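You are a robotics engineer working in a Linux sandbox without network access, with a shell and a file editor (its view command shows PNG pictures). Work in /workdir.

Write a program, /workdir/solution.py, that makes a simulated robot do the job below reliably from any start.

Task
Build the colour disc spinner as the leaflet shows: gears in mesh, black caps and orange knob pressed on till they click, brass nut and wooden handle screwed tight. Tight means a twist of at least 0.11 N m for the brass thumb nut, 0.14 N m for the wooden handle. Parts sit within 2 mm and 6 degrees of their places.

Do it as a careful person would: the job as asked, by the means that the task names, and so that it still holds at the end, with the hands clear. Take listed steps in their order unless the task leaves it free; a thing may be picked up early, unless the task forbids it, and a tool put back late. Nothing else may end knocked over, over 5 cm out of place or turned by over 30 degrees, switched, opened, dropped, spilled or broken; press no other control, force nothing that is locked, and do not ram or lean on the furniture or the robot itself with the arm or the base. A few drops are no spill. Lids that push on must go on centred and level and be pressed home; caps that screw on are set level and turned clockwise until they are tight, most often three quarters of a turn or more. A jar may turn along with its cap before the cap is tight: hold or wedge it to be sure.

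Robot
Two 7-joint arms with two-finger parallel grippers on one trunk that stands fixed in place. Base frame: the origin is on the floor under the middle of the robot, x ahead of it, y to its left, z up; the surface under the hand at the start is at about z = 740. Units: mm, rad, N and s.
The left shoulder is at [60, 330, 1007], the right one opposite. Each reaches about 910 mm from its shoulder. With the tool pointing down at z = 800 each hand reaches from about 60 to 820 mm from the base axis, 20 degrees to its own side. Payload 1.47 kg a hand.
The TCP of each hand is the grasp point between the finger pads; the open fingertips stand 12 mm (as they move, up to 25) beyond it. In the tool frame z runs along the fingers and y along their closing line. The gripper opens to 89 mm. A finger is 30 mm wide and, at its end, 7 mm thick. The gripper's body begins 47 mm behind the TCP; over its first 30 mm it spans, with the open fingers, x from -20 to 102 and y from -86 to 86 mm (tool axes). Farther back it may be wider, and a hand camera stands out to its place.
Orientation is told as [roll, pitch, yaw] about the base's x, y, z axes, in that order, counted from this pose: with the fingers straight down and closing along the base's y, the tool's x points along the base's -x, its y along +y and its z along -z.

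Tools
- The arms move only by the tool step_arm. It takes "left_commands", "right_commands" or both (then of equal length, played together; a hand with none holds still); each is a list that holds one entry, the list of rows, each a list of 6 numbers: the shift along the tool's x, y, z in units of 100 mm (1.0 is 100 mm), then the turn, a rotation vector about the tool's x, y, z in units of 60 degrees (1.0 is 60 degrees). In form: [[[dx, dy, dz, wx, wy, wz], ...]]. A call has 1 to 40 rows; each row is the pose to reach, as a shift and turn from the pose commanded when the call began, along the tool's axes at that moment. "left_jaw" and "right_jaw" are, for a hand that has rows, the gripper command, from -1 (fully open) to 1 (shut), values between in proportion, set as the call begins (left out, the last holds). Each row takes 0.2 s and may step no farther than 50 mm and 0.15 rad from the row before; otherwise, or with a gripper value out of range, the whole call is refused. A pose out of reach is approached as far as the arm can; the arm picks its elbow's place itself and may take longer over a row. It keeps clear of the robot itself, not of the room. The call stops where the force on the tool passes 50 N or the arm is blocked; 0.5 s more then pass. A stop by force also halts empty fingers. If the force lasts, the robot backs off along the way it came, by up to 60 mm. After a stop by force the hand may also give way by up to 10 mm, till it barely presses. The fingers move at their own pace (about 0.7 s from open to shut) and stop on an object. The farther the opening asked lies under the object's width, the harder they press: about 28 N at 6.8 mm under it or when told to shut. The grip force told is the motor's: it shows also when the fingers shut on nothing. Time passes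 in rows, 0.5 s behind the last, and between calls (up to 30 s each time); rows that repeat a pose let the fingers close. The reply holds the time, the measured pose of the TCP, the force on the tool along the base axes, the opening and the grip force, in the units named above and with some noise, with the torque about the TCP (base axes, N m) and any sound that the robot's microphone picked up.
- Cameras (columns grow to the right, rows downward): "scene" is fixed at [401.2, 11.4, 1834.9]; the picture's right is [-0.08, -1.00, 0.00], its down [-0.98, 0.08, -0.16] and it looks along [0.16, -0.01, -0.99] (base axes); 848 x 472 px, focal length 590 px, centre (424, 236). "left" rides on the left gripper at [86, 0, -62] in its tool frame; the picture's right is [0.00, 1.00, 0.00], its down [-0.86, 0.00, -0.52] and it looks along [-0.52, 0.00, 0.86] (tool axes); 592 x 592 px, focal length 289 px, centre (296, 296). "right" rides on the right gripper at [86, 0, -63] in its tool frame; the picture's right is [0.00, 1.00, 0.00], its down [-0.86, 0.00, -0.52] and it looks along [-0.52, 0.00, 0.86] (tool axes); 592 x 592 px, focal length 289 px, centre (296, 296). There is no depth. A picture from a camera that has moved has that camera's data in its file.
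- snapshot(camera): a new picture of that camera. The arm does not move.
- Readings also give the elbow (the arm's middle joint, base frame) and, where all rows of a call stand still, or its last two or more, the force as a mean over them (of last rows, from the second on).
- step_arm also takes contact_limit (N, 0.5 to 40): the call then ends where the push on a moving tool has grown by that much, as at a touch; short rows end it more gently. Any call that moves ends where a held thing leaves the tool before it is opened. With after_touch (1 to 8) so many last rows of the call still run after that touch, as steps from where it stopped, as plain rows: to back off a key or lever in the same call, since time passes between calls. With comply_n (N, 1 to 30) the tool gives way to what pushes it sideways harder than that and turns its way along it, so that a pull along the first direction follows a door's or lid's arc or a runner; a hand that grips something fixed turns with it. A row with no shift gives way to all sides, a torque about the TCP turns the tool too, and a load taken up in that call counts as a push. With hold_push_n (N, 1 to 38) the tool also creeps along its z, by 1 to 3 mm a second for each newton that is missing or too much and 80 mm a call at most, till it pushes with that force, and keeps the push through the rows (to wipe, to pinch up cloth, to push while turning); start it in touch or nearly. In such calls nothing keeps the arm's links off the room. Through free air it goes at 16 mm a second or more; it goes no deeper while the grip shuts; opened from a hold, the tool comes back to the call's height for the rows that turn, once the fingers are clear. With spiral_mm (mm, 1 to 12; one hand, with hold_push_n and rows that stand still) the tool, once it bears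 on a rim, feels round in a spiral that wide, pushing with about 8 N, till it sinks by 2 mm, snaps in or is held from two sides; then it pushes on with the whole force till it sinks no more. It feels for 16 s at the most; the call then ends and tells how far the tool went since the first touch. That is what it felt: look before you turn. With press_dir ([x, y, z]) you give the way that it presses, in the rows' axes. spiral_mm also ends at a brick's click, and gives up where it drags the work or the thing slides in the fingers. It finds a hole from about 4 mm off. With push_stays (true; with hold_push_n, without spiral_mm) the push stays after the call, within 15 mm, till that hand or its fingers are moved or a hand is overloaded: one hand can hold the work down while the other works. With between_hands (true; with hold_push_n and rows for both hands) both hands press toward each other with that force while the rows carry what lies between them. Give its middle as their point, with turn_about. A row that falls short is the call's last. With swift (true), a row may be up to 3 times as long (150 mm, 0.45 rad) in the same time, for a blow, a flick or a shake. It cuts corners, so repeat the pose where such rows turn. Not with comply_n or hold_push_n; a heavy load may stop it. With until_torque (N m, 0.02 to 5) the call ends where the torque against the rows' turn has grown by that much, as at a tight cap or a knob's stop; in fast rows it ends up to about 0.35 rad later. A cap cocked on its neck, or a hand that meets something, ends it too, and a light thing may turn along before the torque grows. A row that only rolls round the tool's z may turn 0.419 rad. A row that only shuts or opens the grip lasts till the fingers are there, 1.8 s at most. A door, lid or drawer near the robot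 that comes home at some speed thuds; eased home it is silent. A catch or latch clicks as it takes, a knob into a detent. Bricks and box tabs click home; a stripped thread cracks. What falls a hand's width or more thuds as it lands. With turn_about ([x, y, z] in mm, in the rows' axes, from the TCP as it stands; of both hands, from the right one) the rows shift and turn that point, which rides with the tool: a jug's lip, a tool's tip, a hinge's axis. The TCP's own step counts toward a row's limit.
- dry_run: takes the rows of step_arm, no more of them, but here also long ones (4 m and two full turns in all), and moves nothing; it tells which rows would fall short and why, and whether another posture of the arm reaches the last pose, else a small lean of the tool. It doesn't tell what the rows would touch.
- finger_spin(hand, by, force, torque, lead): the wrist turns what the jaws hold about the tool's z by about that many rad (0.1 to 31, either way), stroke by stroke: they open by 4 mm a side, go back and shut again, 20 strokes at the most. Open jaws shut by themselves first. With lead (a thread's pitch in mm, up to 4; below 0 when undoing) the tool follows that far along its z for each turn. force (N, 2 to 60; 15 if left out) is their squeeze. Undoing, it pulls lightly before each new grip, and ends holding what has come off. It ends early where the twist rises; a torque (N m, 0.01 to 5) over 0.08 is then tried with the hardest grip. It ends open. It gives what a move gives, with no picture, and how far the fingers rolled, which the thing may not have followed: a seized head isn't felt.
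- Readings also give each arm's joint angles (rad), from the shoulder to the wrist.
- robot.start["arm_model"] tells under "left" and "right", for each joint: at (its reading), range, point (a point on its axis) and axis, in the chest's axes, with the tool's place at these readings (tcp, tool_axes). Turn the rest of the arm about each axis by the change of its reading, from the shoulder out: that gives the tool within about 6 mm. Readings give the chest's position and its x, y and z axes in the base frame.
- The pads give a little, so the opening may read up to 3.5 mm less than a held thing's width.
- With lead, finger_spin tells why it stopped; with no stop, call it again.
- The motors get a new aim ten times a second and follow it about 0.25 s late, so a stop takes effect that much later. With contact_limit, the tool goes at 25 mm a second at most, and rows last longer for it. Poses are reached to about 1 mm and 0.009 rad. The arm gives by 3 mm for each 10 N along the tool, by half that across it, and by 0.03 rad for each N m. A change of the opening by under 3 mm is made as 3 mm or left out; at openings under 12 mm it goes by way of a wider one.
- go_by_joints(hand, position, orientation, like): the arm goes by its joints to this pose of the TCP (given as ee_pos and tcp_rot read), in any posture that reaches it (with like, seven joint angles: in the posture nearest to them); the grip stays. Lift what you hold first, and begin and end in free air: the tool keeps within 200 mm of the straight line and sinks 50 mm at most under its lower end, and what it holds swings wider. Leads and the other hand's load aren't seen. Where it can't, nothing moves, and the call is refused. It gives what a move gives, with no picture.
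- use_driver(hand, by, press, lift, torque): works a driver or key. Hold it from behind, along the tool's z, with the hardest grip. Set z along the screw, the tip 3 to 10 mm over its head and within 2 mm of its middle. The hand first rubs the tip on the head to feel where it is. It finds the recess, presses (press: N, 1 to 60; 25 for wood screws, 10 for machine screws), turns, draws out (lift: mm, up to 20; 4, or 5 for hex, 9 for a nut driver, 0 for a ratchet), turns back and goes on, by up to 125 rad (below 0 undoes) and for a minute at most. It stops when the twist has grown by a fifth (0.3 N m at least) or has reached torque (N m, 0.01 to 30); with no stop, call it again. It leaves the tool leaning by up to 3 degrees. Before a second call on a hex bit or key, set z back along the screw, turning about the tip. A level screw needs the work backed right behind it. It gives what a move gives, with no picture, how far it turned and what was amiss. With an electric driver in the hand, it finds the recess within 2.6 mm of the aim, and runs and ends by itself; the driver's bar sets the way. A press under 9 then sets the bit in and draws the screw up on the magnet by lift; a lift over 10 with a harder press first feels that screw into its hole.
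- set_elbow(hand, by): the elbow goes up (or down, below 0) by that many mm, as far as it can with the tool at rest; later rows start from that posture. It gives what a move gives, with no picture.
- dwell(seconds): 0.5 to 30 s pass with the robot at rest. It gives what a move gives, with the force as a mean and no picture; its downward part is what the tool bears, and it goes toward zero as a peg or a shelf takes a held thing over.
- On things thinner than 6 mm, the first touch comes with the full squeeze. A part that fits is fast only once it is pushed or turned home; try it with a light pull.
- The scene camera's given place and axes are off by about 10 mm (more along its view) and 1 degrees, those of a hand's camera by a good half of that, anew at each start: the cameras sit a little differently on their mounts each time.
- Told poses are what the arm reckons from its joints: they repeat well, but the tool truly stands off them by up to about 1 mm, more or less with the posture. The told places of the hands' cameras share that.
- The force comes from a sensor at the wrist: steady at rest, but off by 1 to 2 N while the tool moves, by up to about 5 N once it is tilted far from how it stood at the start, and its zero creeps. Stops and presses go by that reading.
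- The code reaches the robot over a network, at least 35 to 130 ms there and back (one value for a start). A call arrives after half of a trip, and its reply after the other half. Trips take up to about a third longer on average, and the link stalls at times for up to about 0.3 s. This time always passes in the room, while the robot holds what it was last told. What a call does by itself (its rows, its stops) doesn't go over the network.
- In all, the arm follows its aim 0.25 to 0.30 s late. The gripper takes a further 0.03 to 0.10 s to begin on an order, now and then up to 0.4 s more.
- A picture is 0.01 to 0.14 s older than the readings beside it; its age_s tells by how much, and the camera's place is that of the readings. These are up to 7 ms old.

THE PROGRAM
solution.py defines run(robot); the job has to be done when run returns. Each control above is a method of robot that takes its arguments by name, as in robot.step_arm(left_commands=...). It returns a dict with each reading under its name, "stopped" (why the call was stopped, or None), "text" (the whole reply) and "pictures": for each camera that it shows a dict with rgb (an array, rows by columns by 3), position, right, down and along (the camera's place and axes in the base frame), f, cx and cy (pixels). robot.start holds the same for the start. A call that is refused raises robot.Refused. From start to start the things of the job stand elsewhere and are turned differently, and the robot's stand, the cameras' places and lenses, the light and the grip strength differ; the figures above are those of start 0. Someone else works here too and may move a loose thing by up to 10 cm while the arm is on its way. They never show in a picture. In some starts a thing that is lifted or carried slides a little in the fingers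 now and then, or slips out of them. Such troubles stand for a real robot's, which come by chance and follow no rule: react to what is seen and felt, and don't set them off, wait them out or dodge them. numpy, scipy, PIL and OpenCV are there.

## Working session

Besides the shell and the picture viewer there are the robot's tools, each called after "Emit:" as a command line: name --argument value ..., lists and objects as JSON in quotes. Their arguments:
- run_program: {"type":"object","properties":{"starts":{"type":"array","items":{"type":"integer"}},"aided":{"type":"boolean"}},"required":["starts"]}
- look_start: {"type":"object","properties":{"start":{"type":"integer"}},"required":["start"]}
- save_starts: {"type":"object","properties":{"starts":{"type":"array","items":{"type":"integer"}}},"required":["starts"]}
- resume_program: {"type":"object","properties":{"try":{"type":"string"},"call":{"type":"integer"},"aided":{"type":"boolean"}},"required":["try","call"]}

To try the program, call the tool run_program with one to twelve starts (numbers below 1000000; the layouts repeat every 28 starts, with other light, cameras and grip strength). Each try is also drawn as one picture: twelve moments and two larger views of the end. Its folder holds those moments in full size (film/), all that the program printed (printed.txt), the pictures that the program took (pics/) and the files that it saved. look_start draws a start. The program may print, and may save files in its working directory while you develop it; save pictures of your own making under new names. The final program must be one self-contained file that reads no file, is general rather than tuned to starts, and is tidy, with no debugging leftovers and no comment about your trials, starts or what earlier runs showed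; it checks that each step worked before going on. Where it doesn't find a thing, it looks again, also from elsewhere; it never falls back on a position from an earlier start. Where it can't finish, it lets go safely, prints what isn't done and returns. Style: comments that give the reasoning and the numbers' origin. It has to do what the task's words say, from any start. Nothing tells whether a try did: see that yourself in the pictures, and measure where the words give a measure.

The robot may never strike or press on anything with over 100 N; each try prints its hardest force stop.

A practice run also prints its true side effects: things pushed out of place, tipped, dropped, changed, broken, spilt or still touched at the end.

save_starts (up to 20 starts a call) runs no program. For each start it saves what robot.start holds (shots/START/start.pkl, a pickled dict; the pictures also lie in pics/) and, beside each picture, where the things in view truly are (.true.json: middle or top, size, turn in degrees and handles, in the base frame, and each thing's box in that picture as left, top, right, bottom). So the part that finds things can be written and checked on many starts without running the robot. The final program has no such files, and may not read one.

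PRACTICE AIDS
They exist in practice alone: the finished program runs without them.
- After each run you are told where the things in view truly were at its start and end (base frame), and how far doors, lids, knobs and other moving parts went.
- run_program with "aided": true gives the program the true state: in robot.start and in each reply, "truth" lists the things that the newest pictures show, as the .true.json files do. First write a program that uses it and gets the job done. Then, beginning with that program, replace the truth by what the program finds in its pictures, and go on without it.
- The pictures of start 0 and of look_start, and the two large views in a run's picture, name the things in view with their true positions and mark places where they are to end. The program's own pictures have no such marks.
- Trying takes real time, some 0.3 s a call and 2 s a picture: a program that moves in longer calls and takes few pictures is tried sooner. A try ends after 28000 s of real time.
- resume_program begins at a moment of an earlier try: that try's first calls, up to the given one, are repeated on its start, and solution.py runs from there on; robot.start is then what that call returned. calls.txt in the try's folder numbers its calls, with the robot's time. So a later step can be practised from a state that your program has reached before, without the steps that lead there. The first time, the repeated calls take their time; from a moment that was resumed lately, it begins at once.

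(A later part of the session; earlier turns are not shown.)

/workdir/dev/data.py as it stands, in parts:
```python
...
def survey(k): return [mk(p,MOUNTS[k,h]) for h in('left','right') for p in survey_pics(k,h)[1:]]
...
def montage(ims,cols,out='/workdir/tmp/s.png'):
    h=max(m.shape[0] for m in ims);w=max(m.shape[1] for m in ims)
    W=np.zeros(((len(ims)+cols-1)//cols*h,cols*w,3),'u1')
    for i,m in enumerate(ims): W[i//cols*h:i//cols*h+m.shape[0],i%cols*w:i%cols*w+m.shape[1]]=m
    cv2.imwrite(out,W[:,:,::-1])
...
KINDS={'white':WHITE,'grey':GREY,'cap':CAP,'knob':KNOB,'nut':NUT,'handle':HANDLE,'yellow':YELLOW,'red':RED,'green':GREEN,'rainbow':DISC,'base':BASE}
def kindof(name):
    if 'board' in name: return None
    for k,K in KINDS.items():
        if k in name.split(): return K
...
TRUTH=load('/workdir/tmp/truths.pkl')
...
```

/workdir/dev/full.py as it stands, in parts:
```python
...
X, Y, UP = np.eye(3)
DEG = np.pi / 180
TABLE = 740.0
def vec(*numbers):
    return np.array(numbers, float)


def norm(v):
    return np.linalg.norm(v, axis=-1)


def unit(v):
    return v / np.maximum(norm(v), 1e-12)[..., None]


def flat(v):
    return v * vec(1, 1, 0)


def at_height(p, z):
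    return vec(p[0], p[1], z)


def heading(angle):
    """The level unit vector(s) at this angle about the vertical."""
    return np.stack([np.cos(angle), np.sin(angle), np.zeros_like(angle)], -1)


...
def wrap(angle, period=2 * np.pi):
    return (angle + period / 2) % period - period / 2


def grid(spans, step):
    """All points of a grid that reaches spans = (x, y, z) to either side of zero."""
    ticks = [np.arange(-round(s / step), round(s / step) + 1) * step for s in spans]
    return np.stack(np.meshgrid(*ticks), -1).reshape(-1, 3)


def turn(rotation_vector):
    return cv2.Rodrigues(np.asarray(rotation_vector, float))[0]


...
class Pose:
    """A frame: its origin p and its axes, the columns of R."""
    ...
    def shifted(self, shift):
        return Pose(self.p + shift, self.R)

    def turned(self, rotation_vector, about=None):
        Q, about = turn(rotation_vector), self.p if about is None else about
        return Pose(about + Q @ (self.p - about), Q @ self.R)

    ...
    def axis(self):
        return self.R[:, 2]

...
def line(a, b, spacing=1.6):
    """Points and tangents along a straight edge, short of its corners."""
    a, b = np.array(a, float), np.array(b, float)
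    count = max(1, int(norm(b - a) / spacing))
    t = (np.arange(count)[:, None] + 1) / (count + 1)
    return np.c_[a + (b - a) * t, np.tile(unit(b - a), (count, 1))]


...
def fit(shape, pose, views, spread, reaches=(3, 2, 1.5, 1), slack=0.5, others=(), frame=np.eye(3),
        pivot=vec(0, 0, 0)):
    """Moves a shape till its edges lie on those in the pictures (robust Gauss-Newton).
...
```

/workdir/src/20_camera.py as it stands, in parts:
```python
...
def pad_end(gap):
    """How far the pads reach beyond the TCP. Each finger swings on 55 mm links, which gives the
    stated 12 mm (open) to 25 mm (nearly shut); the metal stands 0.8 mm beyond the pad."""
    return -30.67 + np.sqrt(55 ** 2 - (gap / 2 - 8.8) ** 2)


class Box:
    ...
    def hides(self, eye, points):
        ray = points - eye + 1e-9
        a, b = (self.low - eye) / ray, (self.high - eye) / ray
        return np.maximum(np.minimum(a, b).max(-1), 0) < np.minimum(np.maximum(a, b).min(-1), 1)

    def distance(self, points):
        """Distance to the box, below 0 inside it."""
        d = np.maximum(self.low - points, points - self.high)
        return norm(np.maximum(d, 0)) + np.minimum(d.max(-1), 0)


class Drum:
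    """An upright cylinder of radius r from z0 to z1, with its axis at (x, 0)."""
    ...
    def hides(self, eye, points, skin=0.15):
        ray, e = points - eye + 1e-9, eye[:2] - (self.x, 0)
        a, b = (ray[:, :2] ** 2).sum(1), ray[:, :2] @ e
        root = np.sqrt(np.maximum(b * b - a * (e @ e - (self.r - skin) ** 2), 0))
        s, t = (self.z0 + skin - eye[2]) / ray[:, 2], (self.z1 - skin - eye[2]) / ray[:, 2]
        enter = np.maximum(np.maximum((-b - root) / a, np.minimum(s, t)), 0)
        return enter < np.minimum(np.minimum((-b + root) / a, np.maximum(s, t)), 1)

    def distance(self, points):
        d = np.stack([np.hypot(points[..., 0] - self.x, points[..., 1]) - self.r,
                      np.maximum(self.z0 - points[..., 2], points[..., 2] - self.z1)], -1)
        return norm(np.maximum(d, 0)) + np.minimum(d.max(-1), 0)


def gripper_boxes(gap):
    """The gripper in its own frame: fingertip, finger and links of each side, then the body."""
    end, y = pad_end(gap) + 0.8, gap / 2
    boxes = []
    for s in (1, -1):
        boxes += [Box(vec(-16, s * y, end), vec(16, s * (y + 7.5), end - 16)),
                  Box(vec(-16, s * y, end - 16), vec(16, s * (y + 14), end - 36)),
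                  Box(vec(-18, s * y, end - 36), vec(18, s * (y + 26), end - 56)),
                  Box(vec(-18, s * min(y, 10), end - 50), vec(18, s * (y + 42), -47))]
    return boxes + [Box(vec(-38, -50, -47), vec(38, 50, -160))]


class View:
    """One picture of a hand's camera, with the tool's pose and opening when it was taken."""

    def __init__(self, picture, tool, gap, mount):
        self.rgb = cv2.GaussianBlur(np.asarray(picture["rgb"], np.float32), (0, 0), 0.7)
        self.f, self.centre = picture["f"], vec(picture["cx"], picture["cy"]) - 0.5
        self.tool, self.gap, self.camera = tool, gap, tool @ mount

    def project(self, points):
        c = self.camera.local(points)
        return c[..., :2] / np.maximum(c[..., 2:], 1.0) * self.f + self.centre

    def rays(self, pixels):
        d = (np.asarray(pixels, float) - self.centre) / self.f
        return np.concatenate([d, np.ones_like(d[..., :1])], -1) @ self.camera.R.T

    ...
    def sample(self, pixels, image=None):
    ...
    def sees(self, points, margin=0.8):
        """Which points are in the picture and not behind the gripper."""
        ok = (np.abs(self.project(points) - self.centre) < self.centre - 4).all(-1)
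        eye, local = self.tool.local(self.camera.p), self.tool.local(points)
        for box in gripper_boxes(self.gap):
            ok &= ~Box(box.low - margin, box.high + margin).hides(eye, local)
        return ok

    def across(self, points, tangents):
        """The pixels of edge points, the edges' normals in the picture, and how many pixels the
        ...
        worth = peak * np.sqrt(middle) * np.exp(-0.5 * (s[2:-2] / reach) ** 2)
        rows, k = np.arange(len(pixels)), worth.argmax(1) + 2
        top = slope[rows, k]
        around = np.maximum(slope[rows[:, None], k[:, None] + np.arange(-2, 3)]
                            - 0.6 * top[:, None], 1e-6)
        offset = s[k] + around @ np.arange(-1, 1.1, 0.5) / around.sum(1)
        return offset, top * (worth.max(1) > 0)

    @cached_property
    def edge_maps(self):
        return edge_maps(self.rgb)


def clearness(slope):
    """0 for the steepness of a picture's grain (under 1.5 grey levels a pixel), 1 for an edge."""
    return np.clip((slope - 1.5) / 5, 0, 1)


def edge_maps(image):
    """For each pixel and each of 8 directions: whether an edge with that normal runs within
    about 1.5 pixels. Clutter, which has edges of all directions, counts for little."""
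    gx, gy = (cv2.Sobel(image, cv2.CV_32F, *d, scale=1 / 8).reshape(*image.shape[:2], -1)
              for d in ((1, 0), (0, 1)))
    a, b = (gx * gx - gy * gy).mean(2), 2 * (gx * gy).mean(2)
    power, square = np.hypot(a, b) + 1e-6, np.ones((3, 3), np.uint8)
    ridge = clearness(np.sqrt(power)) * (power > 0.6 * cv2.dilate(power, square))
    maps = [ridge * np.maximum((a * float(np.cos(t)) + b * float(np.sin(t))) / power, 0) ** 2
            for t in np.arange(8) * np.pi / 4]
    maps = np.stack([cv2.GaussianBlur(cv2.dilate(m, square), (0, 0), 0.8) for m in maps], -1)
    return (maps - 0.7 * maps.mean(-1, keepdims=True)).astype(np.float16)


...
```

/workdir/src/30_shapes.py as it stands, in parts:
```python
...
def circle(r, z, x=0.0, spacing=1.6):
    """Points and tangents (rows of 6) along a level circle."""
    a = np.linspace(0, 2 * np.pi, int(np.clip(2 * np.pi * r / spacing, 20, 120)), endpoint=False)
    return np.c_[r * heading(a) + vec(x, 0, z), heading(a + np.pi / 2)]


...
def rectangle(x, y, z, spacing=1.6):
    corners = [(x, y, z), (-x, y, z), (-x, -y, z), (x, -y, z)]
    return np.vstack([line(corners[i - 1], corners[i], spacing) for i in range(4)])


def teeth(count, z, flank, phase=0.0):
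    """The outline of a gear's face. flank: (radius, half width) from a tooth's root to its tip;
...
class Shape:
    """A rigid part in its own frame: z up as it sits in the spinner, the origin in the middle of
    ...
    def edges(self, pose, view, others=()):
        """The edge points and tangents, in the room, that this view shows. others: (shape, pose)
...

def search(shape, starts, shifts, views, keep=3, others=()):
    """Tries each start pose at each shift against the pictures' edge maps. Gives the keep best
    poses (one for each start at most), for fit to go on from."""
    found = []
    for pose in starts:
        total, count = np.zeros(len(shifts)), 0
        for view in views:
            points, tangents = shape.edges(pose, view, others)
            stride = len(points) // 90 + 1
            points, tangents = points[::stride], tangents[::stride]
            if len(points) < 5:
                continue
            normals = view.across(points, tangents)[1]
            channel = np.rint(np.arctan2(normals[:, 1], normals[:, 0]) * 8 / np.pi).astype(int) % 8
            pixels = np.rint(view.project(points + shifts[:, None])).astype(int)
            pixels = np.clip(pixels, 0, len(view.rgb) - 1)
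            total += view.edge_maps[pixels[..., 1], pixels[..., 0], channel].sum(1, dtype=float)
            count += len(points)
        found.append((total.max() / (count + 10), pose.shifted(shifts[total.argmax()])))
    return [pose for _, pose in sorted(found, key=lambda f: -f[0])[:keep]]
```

```bash
cd /workdir; python - <<'EOF'
import re
s=open('src/30_shapes.py').read()
a=s.index('def search(')
s=s[:a]+'''def search(shape, starts, shifts, views, keep=3, others=()):
    """Tries each start pose at each shift against the pictures' edge maps. Gives the keep best
    poses (one for each start at most), for fit to go on from."""
    found = []
    for pose in starts:
        total, count = np.zeros(len(shifts)), 0
        for view in views:
            points, tangents = shape.edges(pose, view, others)
            stride = len(points) // 90 + 1
            if len(points) >= 5:
                total += view.edge_support(points[::stride], tangents[::stride], shifts)
                count += len(points[::stride])
        found.append((total.max() / (count + 10), pose.shifted(shifts[total.argmax()])))
    return [pose for _, pose in sorted(found, key=lambda f: -f[0])[:keep]]
'''
open('src/30_shapes.py','w').write(s)
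s=open('src/20_camera.py').read()
s=s.replace('''    @cached_property
    def edge_maps(self):
        return edge_maps(self.rgb)
''','''    @cached_property
    def open_pixels(self):
        """1 for the pixels that show the room, 0 for those that show the gripper."""
        size = len(self.rgb)
        pixels = np.stack(np.meshgrid(*[np.arange(1.5, size, 4)] * 2), -1).reshape(-1, 2)
        seen = self.sees(self.camera.p + 300 * self.rays(pixels), 1.5).reshape(size // 4, -1)
        return cv2.resize(seen.astype(np.float32), (size, size))

    @cached_property
    def edge_maps(self):
        return edge_maps(self.rgb).astype(np.float16)

    def edge_support(self, points, tangents, shifts):
        """For each shift of these edge points, the sum of the edge maps under them."""
        normals, size = self.across(points, tangents)[1], len(self.rgb)
        channel = np.rint(np.arctan2(normals[:, 1], normals[:, 0]) * 8 / np.pi).astype(int) % 8
        c, s = np.float32(self.camera.local(points)).T, np.float32(shifts @ self.camera.R).T
        scale = np.float32(self.f) / np.maximum(c[2] + s[2, :, None], 1)
        u, v = (np.clip((c[i] + s[i, :, None]) * scale + np.float32(self.centre[i] + 0.5),
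                        0, size - 1).astype(np.int32) for i in (0, 1))
        return self.edge_maps.take((v * size + u) * 8 + channel).sum(1, dtype=np.float32)
''')
s=s.replace("    return (maps - 0.7 * maps.mean(-1, keepdims=True)).astype(np.float16)","    return maps - 0.7 * maps.mean(-1, keepdims=True)")
s=s.replace('''        ok = (np.abs(self.project(points) - self.centre) < self.centre - 4).all(-1)
        eye, local = self.tool.local(self.camera.p), self.tool.local(points)
        for box in gripper_boxes(self.gap):
            ok &= ~Box(box.low - margin, box.high + margin).hides(eye, local)
        return ok
''','''        ok = (np.abs(self.project(points) - self.centre) < self.centre - 4).all(-1)
        eye, local = self.tool.local(self.camera.p), self.tool.local(points)
        boxes = Box(self.gripper.low - margin, self.gripper.high + margin)
        return ok & ~boxes.hides(eye, local[:, None]).any(1)
''')
s=s.replace('''        self.tool, self.gap, self.camera = tool, gap, tool @ mount
''','''        self.tool, self.gap, self.camera = tool, gap, tool @ mount
        self.gripper = gripper_boxes(gap)
''')
a=s.index('def gripper_boxes');b=s.index('class View')
s=s[:a]+'''def gripper_boxes(gap):
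    """The gripper in its own frame, as one stack of boxes: fingertip, finger and links of each
    side, then the body."""
    end, y = pad_end(gap) + 0.8, gap / 2
    side = np.array([[(-16, y, end), (16, y + 7.5, end - 16)],
                     [(-16, y, end - 16), (16, y + 14, end - 36)],
                     [(-18, y, end - 36), (18, y + 26, end - 56)],
                     [(-18, min(y, 10), end - 50), (18, y + 42, -47)]])
    corners = np.r_[side, side * (1, -1, 1), [[(-38, -50, -47), (38, 50, -160)]]]
    return Box(corners[:, 0], corners[:, 1])


'''+s[b:]
open('src/20_camera.py','w').write(s)
EOF
cat > src/35_kit.py <<'EOF'


class Kind:
    """A kind of thing. Sizes were measured in close pictures; radii are as they appear there,
    about 0.15 mm under the true ones.
    colour:    range of hue (degrees; None for any) and of saturation that its paint shows.
    footprint: half length, half width and corner radius of its outline from above.
    grip:      width of the section that the pads take, and from where to where it runs along z.
    period:    the turn about z after which it fits its place again; 0 if it is round.
    tilts:     the leans (degrees) at which it comes to rest: flat, lying or over a board's edge."""

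    def __init__(self, name, shape, height, colour, footprint, grip=(0, 0, 0), period=0.0,
                 tilts=(0,), bore=0.0):
        self.name, self.shape, self.height, self.middle = name, shape, height, UP * height / 2
        self.colour, self.footprint, self.period, self.tilts = colour, footprint, period, tilts
        self.grip_width, self.grip_from, self.grip_to = grip
        self.bore = bore              # radius of a hole that is open at the underside alone


NEUTRAL = (None, (0, 0.1))


def tube(name, height):
    creases = [circle(r, z) for r in (9.87, 5.0) for z in (0, height)]
    return Kind(name, Shape([Drum(9.87, 0, height)], creases), height, NEUTRAL, (10, 10, 10),
                (20, 0, height), tilts=(0, 45, 90))


def plug(name, r, height, bevel, bore, colour, footprint):
    """A round part with a hole below and a bevelled top."""
    creases = [circle(r, 0), circle(bore, 0), circle(r - bevel, height), circle(r, height - bevel)]
    shape = Shape([Drum(r, 0, height - bevel)], creases, [Drum(r - bevel, 1, height)])
    return Kind(name, shape, height, colour, footprint, (round(2 * r), 0, height - bevel),
                tilts=(0, 45, 90, 135, 180), bore=bore)


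def slab(name, x, y, height, colour, corner=0.0, blocks=()):
    shape = Shape([], [rectangle(x, y, height, 6)], [Box(vec(-x, -y, 0), vec(x, y, height - 0.3)), *blocks])
    return Kind(name, shape, height, colour, (x, y, corner))


# The gears have module 3: a tooth's flank runs from 3.75 mm inside the pitch circle (1.5 mm of
# radius a tooth) to 2.5 mm outside it. The 12-tooth wheels have a gap on their x axis.
SMALL_FLANK = [(14.15, 1.9), (18, 1.9), (20.5, 0.7)]
CRANK = 34.0                     # the crank pin stands this far out on the red gear's x axis
WHITE, GREY = tube("short white spacer", 10), tube("tall grey spacer", 20)
CAP = plug("black cap", 8.8, 14, 1.5, 3.05, NEUTRAL, (9, 9, 9))
KNOB = plug("orange knob", 7.85, 30, 1.8, 3.1, ((22, 34), (0.65, 1)), (15, 8, 2))
NUT = plug("brass nut", 12.8, 15, 2.0, 3.0, ((39, 56), (0.6, 1)), (13, 13, 13))
HANDLE = plug("wooden handle", 12.86, 75, 5.8, 4.05, ((32, 42), (0.4, 0.55)), (37, 13.5, 4))
YELLOW = Kind("yellow double gear", Shape(
    [Drum(9.85, 20, 30)],
    [circle(9.85, 30), circle(4.95, 30), teeth(24, 8, [(32.2, 2.75), (36, 1.87), (38.5, 0.8)]),
     teeth(12, 20, SMALL_FLANK, np.pi / 12)],
    [Drum(36, 0, 8), Drum(18, 8, 20)]),
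    30, ((39, 56), (0.65, 1)), (36, 36, 36), (20, 20, 30), np.pi / 6, (0, 12, 24))
RED = Kind("red crank gear", Shape(
    [Drum(11.85, 8, 20), Drum(2.9, 8, 21, CRANK)],
    [circle(11.85, 20), circle(4.95, 20), teeth(30, 8, [(41.2, 2.65), (45, 1.8), (47.5, 0.7)])],
    [Drum(45, 0, 8)]),
    20, ((-6, 9), (0.45, 1)), (45, 45, 45), (24, 8, 20), np.pi / 15, (0, 10, 20))
GREEN = Kind("green pinion", Shape(
    [Drum(12.8, 8, 47.5)],
    [circle(12.8, 47.5), circle(5.1, 62), rectangle(7.87, 7.87, 62), circle(5.1, 0),
     teeth(12, 8, SMALL_FLANK, np.pi / 12), teeth(12, 0, SMALL_FLANK, np.pi / 12)],
    [Drum(18, 0, 8), Box(vec(-7.7, -7.7, 40), vec(7.7, 7.7, 61.8))]),
    62, ((95, 140), (0.35, 1)), (18, 18, 18), (26, 8, 47.5), np.pi / 6, (0, 20, 80, 100))
DISC = Kind("rainbow disc", Shape(
    [Drum(16, 3, 13.6)], [circle(16, 13.6), circle(53.9, 3), rectangle(8.27, 8.27, 13.6)],
    [Drum(55, 0, 3)]),
    14, ((90, 365), (0.3, 1)), (54, 54, 54), (32, 3, 13.6), np.pi / 2, (0, 8, 16))

# The base's x runs from the stud to the long axle. Heights are over its underside.
PLATE = 22.0
STUD, AXLE1, AXLE2, AXLE3 = -122.0, -35.0, 28.0, 82.0
SHOULDER = {AXLE1: 63.0, AXLE2: 63.0, AXLE3: 95.0}      # where 10 mm of steel narrows to 6 mm
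TOP = {STUD: 35.0, AXLE1: 72.5, AXLE2: 72.5, AXLE3: 106.0}
BASE = Kind("base", Shape(
    [Drum(3.87, PLATE, TOP[STUD] - 1, STUD)]
    + [Drum(4.85, PLATE, z, x) for x, z in SHOULDER.items()]
    + [Drum(2.82, z, TOP[x] - 1.5, x) for x, z in SHOULDER.items()],
    [rectangle(144.3, 59.4, PLATE, 5)] + [circle(4.85, z, x) for x, z in SHOULDER.items()],
    [Box(vec(-143, -58, 0), vec(143, 58, PLATE - 0.5))]),
    PLATE, ((205, 240), (0.2, 1)), (145, 60, 0))

# What else stands on the table. The cloth in the tray rises to 61 mm and hangs over one end.
BOARD = slab("board", 115, 110, 16, ((36, 60), (0.15, 0.36)))
TRAY = slab("tray", 149, 99, 25, NEUTRAL, 12, [Box(vec(-180, -85, 25), vec(180, 85, 62))])
SHIRT = slab("shirt", 165, 109, 10, ((22, 34), (0.62, 1)))
EOF
cat > src/40_find.py <<'EOF'


# ---------------------------------------------------------------------------------------------
# Finding things
# ---------------------------------------------------------------------------------------------

def likeness(rgb, colour):
    """1 for pixels within a kind's range of colours, falling to 0 beyond it."""
    hue, saturation, _ = cv2.split(cv2.cvtColor(np.float32(rgb), cv2.COLOR_RGB2HSV))
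    hues, (low, high) = colour
    like = np.clip(1 - np.maximum(low - saturation, saturation - high) / (0.2 if hues else 0.35), 0, 1)
    if hues:
        off = np.abs(wrap(hue - np.mean(hues), 360)) - (hues[1] - hues[0]) / 2
        like *= np.clip(1 - off / 6, 0, 1)
    return np.float32(like)


class Plan:
    """The pictures redrawn from straight above, on the level plane at height z."""

    def __init__(self, views, middle, spans, step):
        self.step, self.layers = step, []
        x, y = (np.arange(-s, s + step, step) for s in spans)
        self.points = middle + np.stack(np.meshgrid(x, y, 0), -1)[:, :, 0]
        for view in views:
            pixels = view.project(self.points)
            self.layers.append((view.sample(pixels), view.sample(pixels, view.open_pixels)))
        self.cover = sum(seen for _, seen in self.layers) + 0.2
        self.edges = sum(edge_maps(rgb) * cv2.erode(seen, None)[..., None]
                         for rgb, seen in self.layers) / self.cover[..., None]

    def spots(self, kind, count):
        """The likeliest places and yaws for a kind: its colour fills the footprint and ends
        there, and edges run along the footprint's rim."""
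        tint = sum(likeness(rgb, kind.colour) * seen for rgb, seen in self.layers) / self.cover
        a, b, corner = kind.footprint
        reach = int((np.hypot(a, b) + 8) / self.step) + 2
        cells = grid((reach, reach, 0), 1).reshape(2 * reach + 1, -1, 3) * self.step
        turns = 1 if a == corner else int(np.pi * np.hypot(a, b) / (2.5 * self.step))
        yaws, scores = np.arange(turns) * np.pi / turns, []
        core = Box(vec(corner - a, corner - b, -1e3), vec(a - corner, b - corner, 1e3))
        for yaw in yaws:
            d = core.distance(cells @ turn(UP * yaw)) - corner
            inside, outside, rim = d < -1, (d > 2) & (d < 10), np.abs(d) < self.step / 2
            score = cv2.filter2D(tint, -1, inside / inside.sum() - outside / outside.sum())
            channel = np.rint(np.arctan2(*np.gradient(d)) * 8 / np.pi) % 8
            for k in range(8):
                share = (rim & (channel == k)) / rim.sum()
                if share.sum() > 0.04:
                    score += cv2.filter2D(self.edges[..., k], -1, share)
            scores.append(score)
        best, yaw = np.max(scores, 0), yaws[np.argmax(scores, 0)]
        peaks = best == ndimage.maximum_filter(best, int(2 * b / self.step) | 1)
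        order = np.argsort(-best[peaks])[:count]
        return list(zip(self.points[peaks][order], yaw[peaks][order], best[peaks][order]))
EOF
cat > tmp/a.py <<'EOF'
from data import *
from multiprocessing import Pool
KINDS.update(board=BOARD,tray=TRAY,shirt=SHIRT)
def one(k):
    V=survey(k);t0=time.time()
    fine=Plan(V,vec(560,0,758),(360,700),2);coarse=Plan(V,vec(600,0,758),(400,800),4);t1=time.time()
    s=f'{k:2d}'
    for n,K in KINDS.items():
        sp=(coarse if K.footprint[0]>100 else fine).spots(K,40)
        s+=f' {n[:3]}'
        for t in [t for t in TRUTH[k] if (kindof(t['name']) is K or (kindof(t['name']) is None and n in t['name']))]:
            d=[norm((p-t['centre'])[:2]) for p,_,_ in sp];i=int(np.argmin(d))
            s+=f' {i}/{d[i]:.0f}' if d[i]<20 else ' MISS'
    return s+f' t={t1-t0:.1f},{time.time()-t1:.1f}'
cv2.setNumThreads(1)
with Pool(2) as p:
    for s in p.imap(one,range(28)): print(s)
EOF
dev/py tmp/a.py
```

```text
 0 whi 1/1 2/4 gre 0/1 MISS cap 2/1 4/3 kno 0/4 nut 0/1 han 0/1 yel 0/1 red 0/1 gre 1/1 rai 0/0 bas 0/2 boa 0/2 1/2 tra shi 0/7 t=0.9,5.4
 1 whi 0/1 1/3 gre 8/3 MISS cap 2/0 3/1 kno 0/0 nut 0/2 han 34/4 yel 0/3 red 0/2 gre 1/0 rai 0/1 bas 0/3 boa 1/3 0/1 tra shi 0/1 t=0.9,5.4
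 2 whi 0/5 2/1 gre 5/1 MISS cap 3/2 2/1 kno 0/4 nut 0/2 han 0/0 yel 0/2 red 0/2 gre 1/1 rai 0/2 bas 0/3 boa 1/2 0/2 tra shi 0/8 t=0.7,5.3
 3 whi 3/4 1/3 gre 0/2 MISS cap 3/3 7/2 kno 0/2 nut 0/1 han 0/3 yel 0/3 red 0/2 gre 1/1 rai 0/0 bas 0/3 boa 1/2 0/2 tra shi MISS t=0.7,5.4
 4 whi 1/2 0/5 gre 10/4 MISS cap 3/2 1/4 kno 0/1 nut 0/1 han 0/1 yel 0/2 red 0/3 gre 2/15 rai 0/1 bas 0/1 boa 1/0 0/0 tra shi 0/1 t=0.7,5.4
 5 whi 6/3 4/3 gre 0/2 MISS cap 19/2 0/3 kno 0/1 nut 0/2 han 0/2 yel 0/5 red 0/2 gre 1/1 rai 0/1 bas 0/1 boa 1/1 0/0 tra shi 0/9 t=0.7,5.4
 6 whi 1/5 2/2 gre 34/2 MISS cap 0/2 3/2 kno 0/1 nut 0/2 han 0/1 yel 0/4 red 0/1 gre 2/11 rai 0/1 bas 0/2 boa 1/2 0/2 tra shi 0/9 t=0.7,5.3
 7 whi 1/1 5/4 gre 3/2 MISS cap 0/2 1/3 kno 0/1 nut 0/2 han 0/8 yel 0/1 red 0/3 gre 2/14 rai 0/0 bas 0/2 boa 0/1 1/0 tra shi 0/3 t=0.7,5.5
 8 whi 2/1 4/3 gre 0/1 MISS cap 2/3 0/4 kno 0/2 nut 0/3 han 0/4 yel 0/1 red 0/1 gre 2/9 rai 0/1 bas 0/2 boa 1/3 0/1 tra shi 0/7 t=0.7,5.3
 9 whi 0/1 1/4 gre 17/0 MISS cap 2/1 12/3 kno 0/4 nut 0/4 han 0/10 yel 0/4 red 0/2 gre 1/3 rai 0/0 bas 0/2 boa 1/4 0/2 tra shi 0/8 t=0.7,5.5
10 whi 1/5 2/1 gre 0/1 MISS cap 3/1 6/2 kno 0/3 nut 0/4 han 0/7 yel 0/4 red 0/2 gre 1/2 rai 0/2 bas 0/2 boa 1/3 0/2 tra shi MISS t=0.7,5.4
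11 whi 1/5 0/4 gre 11/2 MISS cap 2/3 0/6 kno 0/0 nut 0/1 han 0/1 yel 0/1 red 0/4 gre 1/13 rai 0/4 bas 0/3 boa 1/3 0/2 tra shi 0/3 t=0.7,5.4
12 whi 0/3 1/1 gre 17/1 MISS cap 1/1 3/7 kno 0/4 nut 0/1 han 0/3 yel 0/0 red 0/4 gre 1/2 rai 0/1 bas 0/2 boa 0/2 1/4 tra shi 0/1 t=0.7,5.5
13 whi 1/2 2/1 gre 7/1 MISS cap 5/3 1/2 kno 0/0 nut 0/0 han 0/11 yel 0/4 red 0/3 gre 1/2 rai 0/1 bas 0/3 boa 1/2 0/2 tra shi 0/3 t=0.8,5.5
14 whi 1/4 0/1 gre 2/1 MISS cap 6/5 5/4 kno 0/0 nut 0/6 han 0/1 yel 0/4 red 0/2 gre 1/1 rai 0/1 bas 0/1 boa 1/6 0/1 tra shi MISS t=0.7,5.5
15 whi 3/3 0/4 gre 1/2 MISS cap 2/2 4/2 kno 0/2 nut 0/3 han 0/4 yel 0/1 red 0/2 gre 1/1 rai 0/0 bas 0/1 boa 1/3 0/0 tra shi 0/3 t=0.7,5.4
16 whi 2/3 1/1 gre 5/12 MISS cap 0/4 14/5 kno 0/1 nut 0/3 han 0/8 yel 0/3 red 0/2 gre 1/1 rai 0/1 bas 0/0 boa 1/2 0/1 tra shi 0/9 t=0.7,5.6
17 whi 0/1 1/1 gre 15/3 MISS cap 3/1 1/3 kno 0/0 nut 0/3 han 0/0 yel 0/1 red 0/4 gre 1/1 rai 0/1 bas 0/1 boa 1/3 0/1 tra shi 0/3 t=0.8,5.6
18 whi 0/2 1/4 gre 17/2 MISS cap 4/8 2/1 kno 0/1 nut 0/0 han 1/2 yel 0/2 red 0/3 gre 1/12 rai 0/0 bas 0/2 boa 1/2 0/2 tra shi MISS t=0.8,5.6
19 whi 1/3 2/2 gre 9/1 MISS cap 3/2 0/1 kno 0/0 nut 0/1 han 3/1 yel 0/0 red 0/1 gre 1/2 rai 0/1 bas 0/1 boa 1/3 0/1 tra shi 0/7 t=0.7,5.9
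20 whi 2/1 1/6 gre 0/4 MISS cap 3/0 4/1 kno 0/3 nut 0/2 han 1/4 yel 0/0 red 0/0 gre 1/1 rai 0/1 bas 0/2 boa 0/3 1/3 tra shi 0/8 t=0.8,5.8
21 whi 1/1 2/2 gre 0/1 MISS cap 3/0 4/1 kno 0/1 nut 0/3 han 1/2 yel 0/3 red 0/1 gre 1/1 rai 0/1 bas 0/0 boa 1/3 0/3 tra shi 0/7 t=0.8,5.6
22 whi 3/5 0/3 gre 14/1 MISS cap 2/3 1/1 kno 0/2 nut 0/0 han 0/1 yel 0/0 red 0/7 gre 1/1 rai 0/1 bas 0/1 boa 0/2 1/2 tra shi 0/9 t=0.8,5.7
23 whi 1/4 0/2 gre 3/3 MISS cap 14/2 7/1 kno 0/2 nut 0/4 han 0/1 yel 0/4 red 0/3 gre 1/1 rai 0/2 bas 0/3 boa 1/1 0/3 tra shi 0/9 t=0.7,5.4
24 whi 1/4 0/1 gre 35/2 MISS cap 5/2 3/2 kno 0/1 nut 0/0 han 0/4 yel 0/2 red 0/1 gre 1/1 rai 0/1 bas 0/3 boa 0/4 1/1 tra shi MISS t=0.7,5.4
25 whi 1/3 0/3 gre 28/0 MISS cap 0/2 5/2 kno 0/7 nut 0/3 han 2/5 yel 0/1 red 0/1 gre 1/12 rai 0/1 bas 0/2 boa 0/3 1/2 tra shi 0/4 t=0.7,5.5
26 whi 4/4 1/2 gre 0/1 MISS cap 14/1 1/1 kno 0/3 nut 0/1 han 8/4 yel 0/1 red 0/4 gre 1/1 rai 0/0 bas 0/2 boa 0/0 1/1 tra shi 0/6 t=0.7,5.2
27 whi 0/1 3/3 gre 6/2 MISS cap 1/6 3/5 kno 0/2 nut 0/0 han 7/3 yel 0/3 red 0/4 gre 1/14 rai 0/0 bas 0/1 boa 1/1 0/2 tra shi 0/3 t=0.7,5.2
```

```bash
cd /workdir; python - <<'EOF'
s=open('src/35_kit.py').read()
s=s.replace("[Box(vec(-180, -85, 25), vec(180, 85, 62))]","[Box(vec(-135, -80, 25), vec(135, 80, 62))]")
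s=s.replace("The cloth in the tray rises to 61 mm and hangs over one end.","The cloth in the tray rises to 61 mm. The leaflet is a 420 mm\n# wide roof whose printed side leans back by 20 degrees; it is sought by the strip along its foot.")
s+='''LEAFLET = Kind("leaflet", Shape(
    [], [line((-210, 0, 0), (210, 0, 0), 6)] + [line((x, 0, 0), (x, 150, 0), 6) for x in (-210, 210)],
    [Box(vec(-210, 0, -0.3), vec(210, 282, -180))]), 0, NEUTRAL, (210, 30, 0))
LEAFLET_FACE = Pose([0, -30, 0], turn(X * 70 * DEG))
'''
open('src/35_kit.py','w').write(s)
s=open('src/40_find.py').read()
s=s.replace("return list(zip(self.points[peaks][order], yaw[peaks][order], best[peaks][order]))","return list(zip(self.points[peaks][order], yaw[peaks][order]))")
s+='''

class Thing:
    """Something on the table or on the base, where it was last seen."""

    def __init__(self, kind, pose, score=1.0):
        self.kind, self.pose, self.score = kind, pose, score

    @property
    def middle(self):
        return self.pose @ self.kind.middle

    def distance(self, points):
        return self.kind.shape.distance(self.pose.local(points))


def in_front(things, centre, reach=150):
    """(shape, pose) of the things near enough to a place to hide a part there."""
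    return [(t.kind.shape, t.pose) for t in things if t.distance(centre) < reach]


def find_flat(kind, plan, views, others=(), tries=4):
    """Finds a large thing that stands flat on the table."""
    found = []
    for spot, yaw in plan.spots(kind, tries):
        if any(t.distance(at_height(spot, TABLE + 5)) < 20 for t in others):
            continue
        for k in range(4 if kind is BOARD else 2):      # the outline leaves these turns open
            pose = Pose(at_height(spot, TABLE), turn(UP * (yaw + k * np.pi / (2 if kind is BOARD else 1))))
            found.append(settle(kind, pose @ LEAFLET_FACE if kind is LEAFLET else pose, views, 6))
    return max(found, key=lambda t: t.score, default=None)


def settle(kind, pose, views, reach, others=()):
    """Fits a thing that can only slide and turn on the table."""
    reaches = [r for r in (12, 8, 6, 4, 3, 2, 1.5, 1) if r <= reach]
    result = fit(kind.shape, pose, views, [10, 10, 0.01, 1e-4, 1e-4, 0.1], reaches, others=others,
                 slack=0.5 if len(views) > 1 else 0.1)
    return Thing(kind, result.pose, result.score)


def resting_poses(kind, tilt, centre, along=None):
    """Poses with this tilt about the middle, so closely spaced that one of them is within about
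    2 mm of any other such pose. along: the heading of the part's axis, if that is known."""
    size = max(kind.height / 2, kind.footprint[0])
    count = max(1, round(2 * np.pi * np.sin(tilt) * size / 4))
    spins = np.arange(0, kind.period, 3 / kind.footprint[0]) if kind.period else [0]
    if kind is DISC:
        spins = np.arange(4) * kind.period / 4
    for azimuth in np.arange(count) * 2 * np.pi / count:
        if along is None or count == 1 or abs(wrap(azimuth - along, np.pi)) < 20 * DEG:
            for spin in spins:
                R = turn(heading(azimuth + np.pi / 2) * tilt) @ turn(UP * spin)
                yield Pose(centre - R @ kind.middle, R)


def refine(kind, pose, views, others=()):
    """Fits a loose part that is within about 3 mm of this pose."""
    result = fit(kind.shape, pose, views, [3, 3, 3, 0.15, 0.15, 0.15], others=others, pivot=kind.middle)
    return Thing(kind, result.pose, result.score * result.count / (result.count + 10))


def locate(kind, spot, views, things, along=None):
    """The best pose of a loose part near a spot, of all the ways in which it can lie."""
    views = sorted((v for v in views if v.sees(spot[None])[0]), key=lambda v: norm(v.camera.p - spot))[:4]
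    others, found = in_front(things, spot, 40), []
    wide = 14 if kind in (GREEN, HANDLE) else 8
    shifts = grid((wide, wide, 0), 2) + np.arange(0, 24, 4)[:, None, None] * UP
    for tilt in np.multiply(kind.tilts, DEG):
        rise = kind.height / 2 * abs(np.cos(tilt)) + kind.footprint[1] * np.sin(tilt)
        starts = list(resting_poses(kind, tilt, at_height(spot, TABLE + rise), along))
        found += [refine(kind, pose, views, others)
                  for pose in search(kind.shape, starts, shifts.reshape(-1, 3), views, 2, others)]
    return max(found, key=lambda t: t.score)
'''
open('src/40_find.py','w').write(s)
EOF
cat >> dev/data.py <<'EOF'
def kindof(name):
    if 'board' in name: return BOARD
    if 'tray' in name: return TRAY
    if 'shirt' in name: return SHIRT
    if 'leaflet' in name: return LEAFLET
    for k,K in KINDS.items():
        if k in name.split(): return K
def tks(k,K): return [t for t in TRUTH[k] if kindof(t['name']) is K]
def pmap(f,ks):
    from multiprocessing import Pool
    cv2.setNumThreads(1)
    with Pool(2) as p:
        for s in p.imap(f,ks): 
            if s: print(s,flush=True)
EOF
cat > tmp/a.py <<'EOF'
from data import *
def one(k):
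    V=survey(k);t0=time.time()
    coarse=Plan(V,vec(600,0,760),(400,800),4);low=Plan(V,vec(600,0,742),(400,800),4)
    s=f'{k:2d}';W=[]
    for K in (BASE,BOARD,BOARD,TRAY,SHIRT,LEAFLET):
        t=find_flat(K,low if K in(SHIRT,LEAFLET) else coarse,V,W);W.append(t)
        p=t.pose.p if K is not LEAFLET else t.pose.p+unit(flat(-t.pose.axis))*96.5
        q=min(tks(k,K),key=lambda q:norm((p-q['centre'])[:2]))
        d=(p-q['centre'])
        s+=f" | {K.name[:4]} {t.score:.2f} {d[0]:.0f},{d[1]:.0f} {wrap(t.pose.yaw/DEG-q.get('yaw',0),360 if K in(BASE,LEAFLET) else 180):.0f}"
    pickle.dump([(t.kind.name,t.pose.p,t.pose.R) for t in W],open(f'tmp/furn{k}.pkl','wb'))
    return s+f' t={time.time()-t0:.1f}'
pmap(one,range(28))
EOF
dev/py tmp/a.py
```

```text
 0 | base 0.79 0,-0 -0 | boar 0.92 -0,-0 0 | boar 0.89 -0,1 -0 | tray 0.78 -0,-1 0 | shir 0.53 277,-233 -3 | leaf 0.93 -323,800 90 t=6.5
 1 | base 0.76 -0,0 0 | boar 0.67 -0,-0 -0 | boar 0.65 0,-0 -0 | tray 0.79 0,-2 -0 | shir 0.52 -0,4 -0 | leaf 0.67 2,-1 -0 t=6.5
 2 | base 0.74 -0,1 0 | boar 0.76 -0,0 0 | boar 0.73 0,2 0 | tray 0.70 2,2 -0 | shir 0.30 -0,5 0 | leaf 0.92 -367,869 89 t=6.2
 3 | base 0.73 1,0 -0 | boar 0.73 -0,1 0 | boar 0.68 2,-0 0 | tray 0.80 1,-1 0 | shir 0.43 -0,4 -0 | leaf 0.71 2,1 0 t=6.4
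 4 | base 0.74 -1,-1 -0 | boar 0.77 -1,0 -0 | boar 0.74 0,-0 -0 | tray 0.67 1,-2 -0 | shir 0.34 308,-1119 1 | leaf 0.67 1,0 -0 t=6.3
 5 | base 0.80 0,0 -0 | boar 0.84 0,0 -0 | boar 0.39 5,5 90 | tray 0.23 232,461 89 | shir 0.29 -1,6 0 | leaf 0.86 -265,799 90 t=6.6
 6 | base 0.80 -0,-0 0 | boar 0.89 -0,1 0 | boar 0.76 0,-0 0 | tray 0.75 -1,2 0 | shir 0.27 -2,5 0 | leaf 0.78 2,0 0 t=6.4
 7 | base 0.73 -0,-0 -0 | boar 0.76 -0,1 -0 | boar 0.73 -0,1 0 | tray 0.77 2,-0 0 | shir 0.62 310,-1111 -0 | leaf 0.73 2,0 -0 t=6.6
 8 | base 0.78 -0,-1 0 | boar 0.81 -0,-0 0 | boar 0.75 -1,1 0 | tray 0.69 -0,3 0 | shir 0.29 206,-205 90 | leaf 0.84 -282,824 90 t=6.5
 9 | base 0.76 -1,0 -0 | boar 0.76 -1,1 0 | boar 0.54 5,-5 90 | tray 0.70 -1,2 0 | shir 0.45 260,-229 0 | leaf 0.78 1,-0 -0 t=6.6
10 | base 0.71 -0,-1 -0 | boar 0.72 -0,-1 -0 | boar 0.67 -1,-1 -0 | tray 0.72 -2,-2 -0 | shir 0.49 -5,-48 -3 | leaf 0.71 2,-3 0 t=6.4
11 | base 0.66 -0,1 -1 | boar 0.71 -0,2 0 | boar 0.66 -2,0 0 | tray 0.70 -1,-2 -0 | shir 0.57 308,-1119 -0 | leaf 0.49 1,1 -0 t=6.6
12 | base 0.81 -0,1 -0 | boar 0.76 1,1 0 | boar 0.70 -1,0 0 | tray 0.78 2,-1 -0 | shir 0.34 -2,4 -0 | leaf 0.72 2,0 -0 t=6.4
13 | base 0.77 0,-1 0 | boar 0.85 -1,-1 0 | boar 0.79 0,0 -0 | tray 0.71 2,-1 0 | shir 0.51 -1,3 0 | leaf 0.74 1,-1 -0 t=6.5
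14 | base 0.77 -0,-0 0 | boar 0.76 -0,-1 0 | boar 0.66 -0,-1 0 | tray 0.67 0,-1 -0 | shir 0.56 -22,-1305 0 | leaf 0.77 2,-2 0 t=6.3
15 | base 0.75 1,-0 -0 | boar 0.95 -1,-0 -0 | boar 0.89 0,0 0 | tray 0.77 2,-1 -0 | shir 0.44 207,-912 -90 | leaf 0.25 -1,0 -1 t=6.4
16 | base 0.80 -1,0 0 | boar 0.78 -1,1 0 | boar 0.69 -0,-0 -0 | tray 0.80 -40,1321 -0 | shir 0.29 -0,6 -0 | leaf 0.76 1,0 -0 t=6.3
17 | base 0.77 -1,-1 0 | boar 0.74 0,-1 0 | boar 0.73 -1,-1 -0 | tray 0.80 2,-3 -0 | shir 0.51 -1,3 -0 | leaf 0.68 1,-1 0 t=6.4
18 | base 0.85 -454,-360 24 | boar 0.86 -1,0 0 | boar 0.80 -0,-0 -0 | tray 0.82 -1,-1 0 | shir 0.49 1,3 -0 | leaf 0.77 1,1 -0 t=6.6
19 | base 0.77 -1,1 0 | boar 0.88 0,1 -0 | boar 0.71 -1,1 0 | tray 0.80 2,-1 -0 | shir 0.36 -3,10 -0 | leaf 0.68 1,1 -0 t=6.7
20 | base 0.73 -1,0 0 | boar 0.80 -1,-0 0 | boar 0.68 -0,0 0 | tray 0.82 1,-1 0 | shir 0.37 206,-177 -90 | leaf 0.58 1,1 -0 t=6.8
21 | base 0.71 0,-1 0 | boar 0.75 1,0 -0 | boar 0.72 0,-0 -0 | tray 0.76 2,-1 -0 | shir 0.31 2,5 0 | leaf 0.91 -318,799 90 t=6.8
22 | base 0.72 -0,0 -0 | boar 0.71 1,1 -0 | boar 0.70 -1,0 -0 | tray 0.81 -1,1301 -0 | shir 0.33 1,6 0 | leaf 0.58 1,2 0 t=6.6
23 | base 0.74 0,0 -0 | boar 0.83 1,1 0 | boar 0.80 -525,-77 0 | tray 0.81 2,-1 -0 | shir 0.32 -3,5 -0 | leaf 0.86 -775,-213 179 t=6.8
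24 | base 0.78 -1,-0 0 | boar 0.85 -1,-1 0 | boar 0.74 -0,-0 -0 | tray 0.69 2,-2 0 | shir 0.52 -6,-29 9 | leaf 0.80 2,-1 -0 t=6.7
25 | base 0.77 0,-1 0 | boar 0.84 0,-1 0 | boar 0.68 -1,0 0 | tray 0.74 1,-1 0 | shir 0.53 307,-1065 0 | leaf 0.91 -776,418 180 t=6.8
26 | base 0.73 -1,0 0 | boar 0.80 -0,1 -0 | boar 0.67 -1,-0 -0 | tray 0.78 -43,1319 -0 | shir 0.33 -0,5 -0 | leaf 0.67 2,-0 0 t=6.6
27 | base 0.78 -1,-1 -0 | boar 0.75 -0,-1 0 | boar 0.69 0,-1 0 | tray 0.83 0,-2 0 | shir 0.32 2,4 0 | leaf 0.70 2,0 -0 t=6.7/workdir/dev/full.py:615: RuntimeWarning: invalid value encountered in divide
  share = (rim & (channel == k)) / rim.sum()
/workdir/dev/full.py:615: RuntimeWarning: invalid value encountered in divide
  share = (rim & (channel == k)) / rim.sum()
```

```bash
cd /workdir; python - <<'EOF'
s=open('src/40_find.py').read()
s=s.replace("np.abs(d) < self.step / 2","np.abs(d + 0.01) < self.step / 2")
a=s.index('def find_flat');b=s.index('def resting_poses')
s=s[:a]+'''def find_flat(kind, plan, views, others):
    """Finds a large thing that stands flat on the table, or None."""
    for spot, yaw in plan.spots(kind, 4):
        if all(t.distance(at_height(spot, TABLE + 5)) > 20 for t in others):
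            quarters = range(0, 4, 1 if kind is BOARD else 2)       # its outline leaves these open
            poses = [Pose(at_height(spot, TABLE), turn(UP * (yaw + k * np.pi / 2))) for k in quarters]
            return max((settle(kind, p @ LEAFLET_FACE if kind is LEAFLET else p, views, 10)
                        for p in poses), key=lambda t: t.score)
    return None


def settle(kind, pose, views, reach, others=()):
    """Fits a thing that can only slide and turn on the table, up to reach mm off this pose."""
    starts = [pose.turned(UP * a) for a in np.arange(-reach, reach + 1, 2.5) / 200]
    pose = search(kind.shape, starts, grid((reach, reach, 0), 1.5), views, 1, others)[0]
    result = fit(kind.shape, pose, views, [3, 3, 0.01, 1e-4, 1e-4, 0.05], others=others,
                 slack=0.5 if len(views) > 1 else 0.1)
    return Thing(kind, result.pose, result.score)


'''+s[b:]
open('src/40_find.py','w').write(s)
EOF
cat > tmp/a.py <<'EOF'
from data import *
def one(k):
    V=survey(k);t0=time.time()
    coarse=Plan(V,vec(600,0,760),(400,800),4);low=Plan(V,vec(600,0,742),(400,800),4)
    s=f'{k:2d}';W=[]
    for K in (BASE,BOARD,BOARD,TRAY,LEAFLET,SHIRT):
        t=find_flat(K,low if K in(SHIRT,LEAFLET) else coarse,V,W)
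        if t is None: s+=f' | {K.name} NONE';continue
        W.append(t)
        p=t.pose.p if K is not LEAFLET else t.pose.p+unit(flat(-t.pose.axis))*96.5
        q=min(tks(k,K),key=lambda q:norm((p-q['centre'])[:2]))
        d=(p-q['centre']);e=wrap(t.pose.yaw/DEG-q.get('yaw',0),360 if K in(BASE,LEAFLET) else 180)
        if norm(d[:2])>(8 if K is SHIRT else 4) or abs(e)>1 or t.score<.25: s+=f" | {K.name[:4]} {t.score:.2f} {d[0]:.0f},{d[1]:.0f} {e:.0f}"
    pickle.dump([(t.kind.name,t.pose.p,t.pose.R) for t in W],open(f'tmp/furn{k}.pkl','wb'))
    return s+f' t={time.time()-t0:.1f}'
pmap(one,range(28))
EOF
dev/py tmp/a.py
```

```text
 0 | leaf 0.94 -326,800 90 | shir 0.43 -5,-6 -3 t=6.5
 1 t=6.6
 2 t=6.7
 3 t=6.5
 4 | shir 0.28 3,-5 1 t=6.7
 5 | tray 0.30 240,465 89 | leaf 0.82 -174,799 90 t=6.7
 6 t=7.3
 7 t=6.7
 8 | leaf 0.83 -274,824 90 t=6.6
 9 | leaf 0.19 -384,782 83 t=6.8
10 | leaf 0.73 2,4 0 | shir 0.51 -1,-48 -3 t=6.7
11 | shir 0.36 -8,5 -0 t=6.6
12 t=7.0
13 t=7.0
14 | shir 0.43 2,-42 0 t=7.3
15 t=7.5
16 | tray 0.81 -37,1321 -0 t=7.6
17 t=7.6
18 t=7.1
19 | leaf 0.88 -325,732 90 | shir 0.24 -3,1 3 t=7.5
20 | leaf 0.18 -285,783 84 t=7.2
21 | leaf 0.92 -310,799 90 t=7.7
22 | tray 0.59 243,599 90 | leaf 0.86 -134,799 90 t=7.5
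23 | leaf 0.48 4,1 0 t=7.2
24 | shir 0.53 -15,-30 9 t=7.1
25 | leaf 0.85 -380,799 90 t=7.0
26 | tray 0.81 -42,1319 -0 t=6.8
27 | shir 0.45 1,10 0 t=6.8
```

```bash
cd /workdir; python - <<'EOF'
s=open('src/40_find.py').read()
s=s.replace('''                         for rgb, seen in self.layers) / self.cover[..., None]

''','''                         for rgb, seen in self.layers) / self.cover[..., None]
        # The grey floor beyond the table looks like the tray or the leaflet, so leave it out.
        wood = cv2.erode(np.uint8(self.tint(WOOD) > 0.4), np.ones((5, 5), np.uint8))
        self.on_table = np.zeros_like(wood)
        if wood.any():
            cv2.fillConvexPoly(self.on_table, cv2.convexHull(cv2.findNonZero(wood)), 1)

    def tint(self, colour):
        return sum(likeness(rgb, colour) * seen for rgb, seen in self.layers) / self.cover

''')
s=s.replace("        tint = sum(likeness(rgb, kind.colour) * seen for rgb, seen in self.layers) / self.cover\n","        tint = self.tint(kind.colour) * self.on_table\n")
s=s.replace("peaks = best == ndimage.maximum_filter(best, int(2 * b / self.step) | 1)","peaks = (best == ndimage.maximum_filter(best, int(2 * b / self.step) | 1)) & (self.on_table > 0)")
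open('src/40_find.py','w').write(s)
s=open('src/35_kit.py').read()
s=s.replace("NEUTRAL = (None, (0, 0.1))","NEUTRAL, WOOD = (None, (0, 0.1)), ((18, 50), (0.3, 1))")
open('src/35_kit.py','w').write(s)
EOF
dev/py tmp/a.py | grep '|'
```

```text
 0 | shir 0.43 -5,-6 -3 t=7.1
 2 | leaf 0.86 -318,869 89 t=6.9
 4 | shir 0.28 3,-5 1 t=6.7
 5 | tray 0.64 242,598 -90 | leaf 0.67 -303,-544 -90 t=6.8
 6 | leaf 0.81 -203,817 91 t=6.7
10 | leaf 0.73 2,4 0 | shir 0.51 -1,-48 -3 t=6.8
11 | shir 0.36 -8,5 -0 t=6.7
14 | shir 0.43 2,-42 0 t=7.0
16 | leaf 0.76 -222,801 91 t=7.1
18 | shir 0.32 1,-42 0 t=7.0
19 | shir 0.24 -3,1 3 t=6.9
22 | tray 0.59 243,599 90 | leaf 0.82 -190,799 90 t=7.0
23 | leaf 0.48 4,1 0 t=7.0
24 | shir 0.53 -15,-30 9 t=7.0
26 | tray 0.08 149,442 80 | leaf 0.79 -200,836 90 t=7.2
27 | shir 0.45 1,10 0 t=7.0
```

```bash
cd /workdir; cat > tmp/b.py <<'EOF'
from data import *
ims=[]
for k in (2,5,26):
    V=survey(k);P=Plan(V,vec(600,0,760),(400,800),4)
    m=sum(r*s[...,None] for r,s in P.layers)/(P.cover[...,None]-.19)
    ims+=[m.astype('u1'),np.dstack([P.tint(NEUTRAL),P.on_table*.5,P.tint(WOOD)]).__mul__(255).astype('u1')]
montage([np.ascontiguousarray(m.transpose(1,0,2)[::-1,::-1]) for m in ims],2)
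EOF
dev/py tmp/b.py
```

```text
(no output)
```

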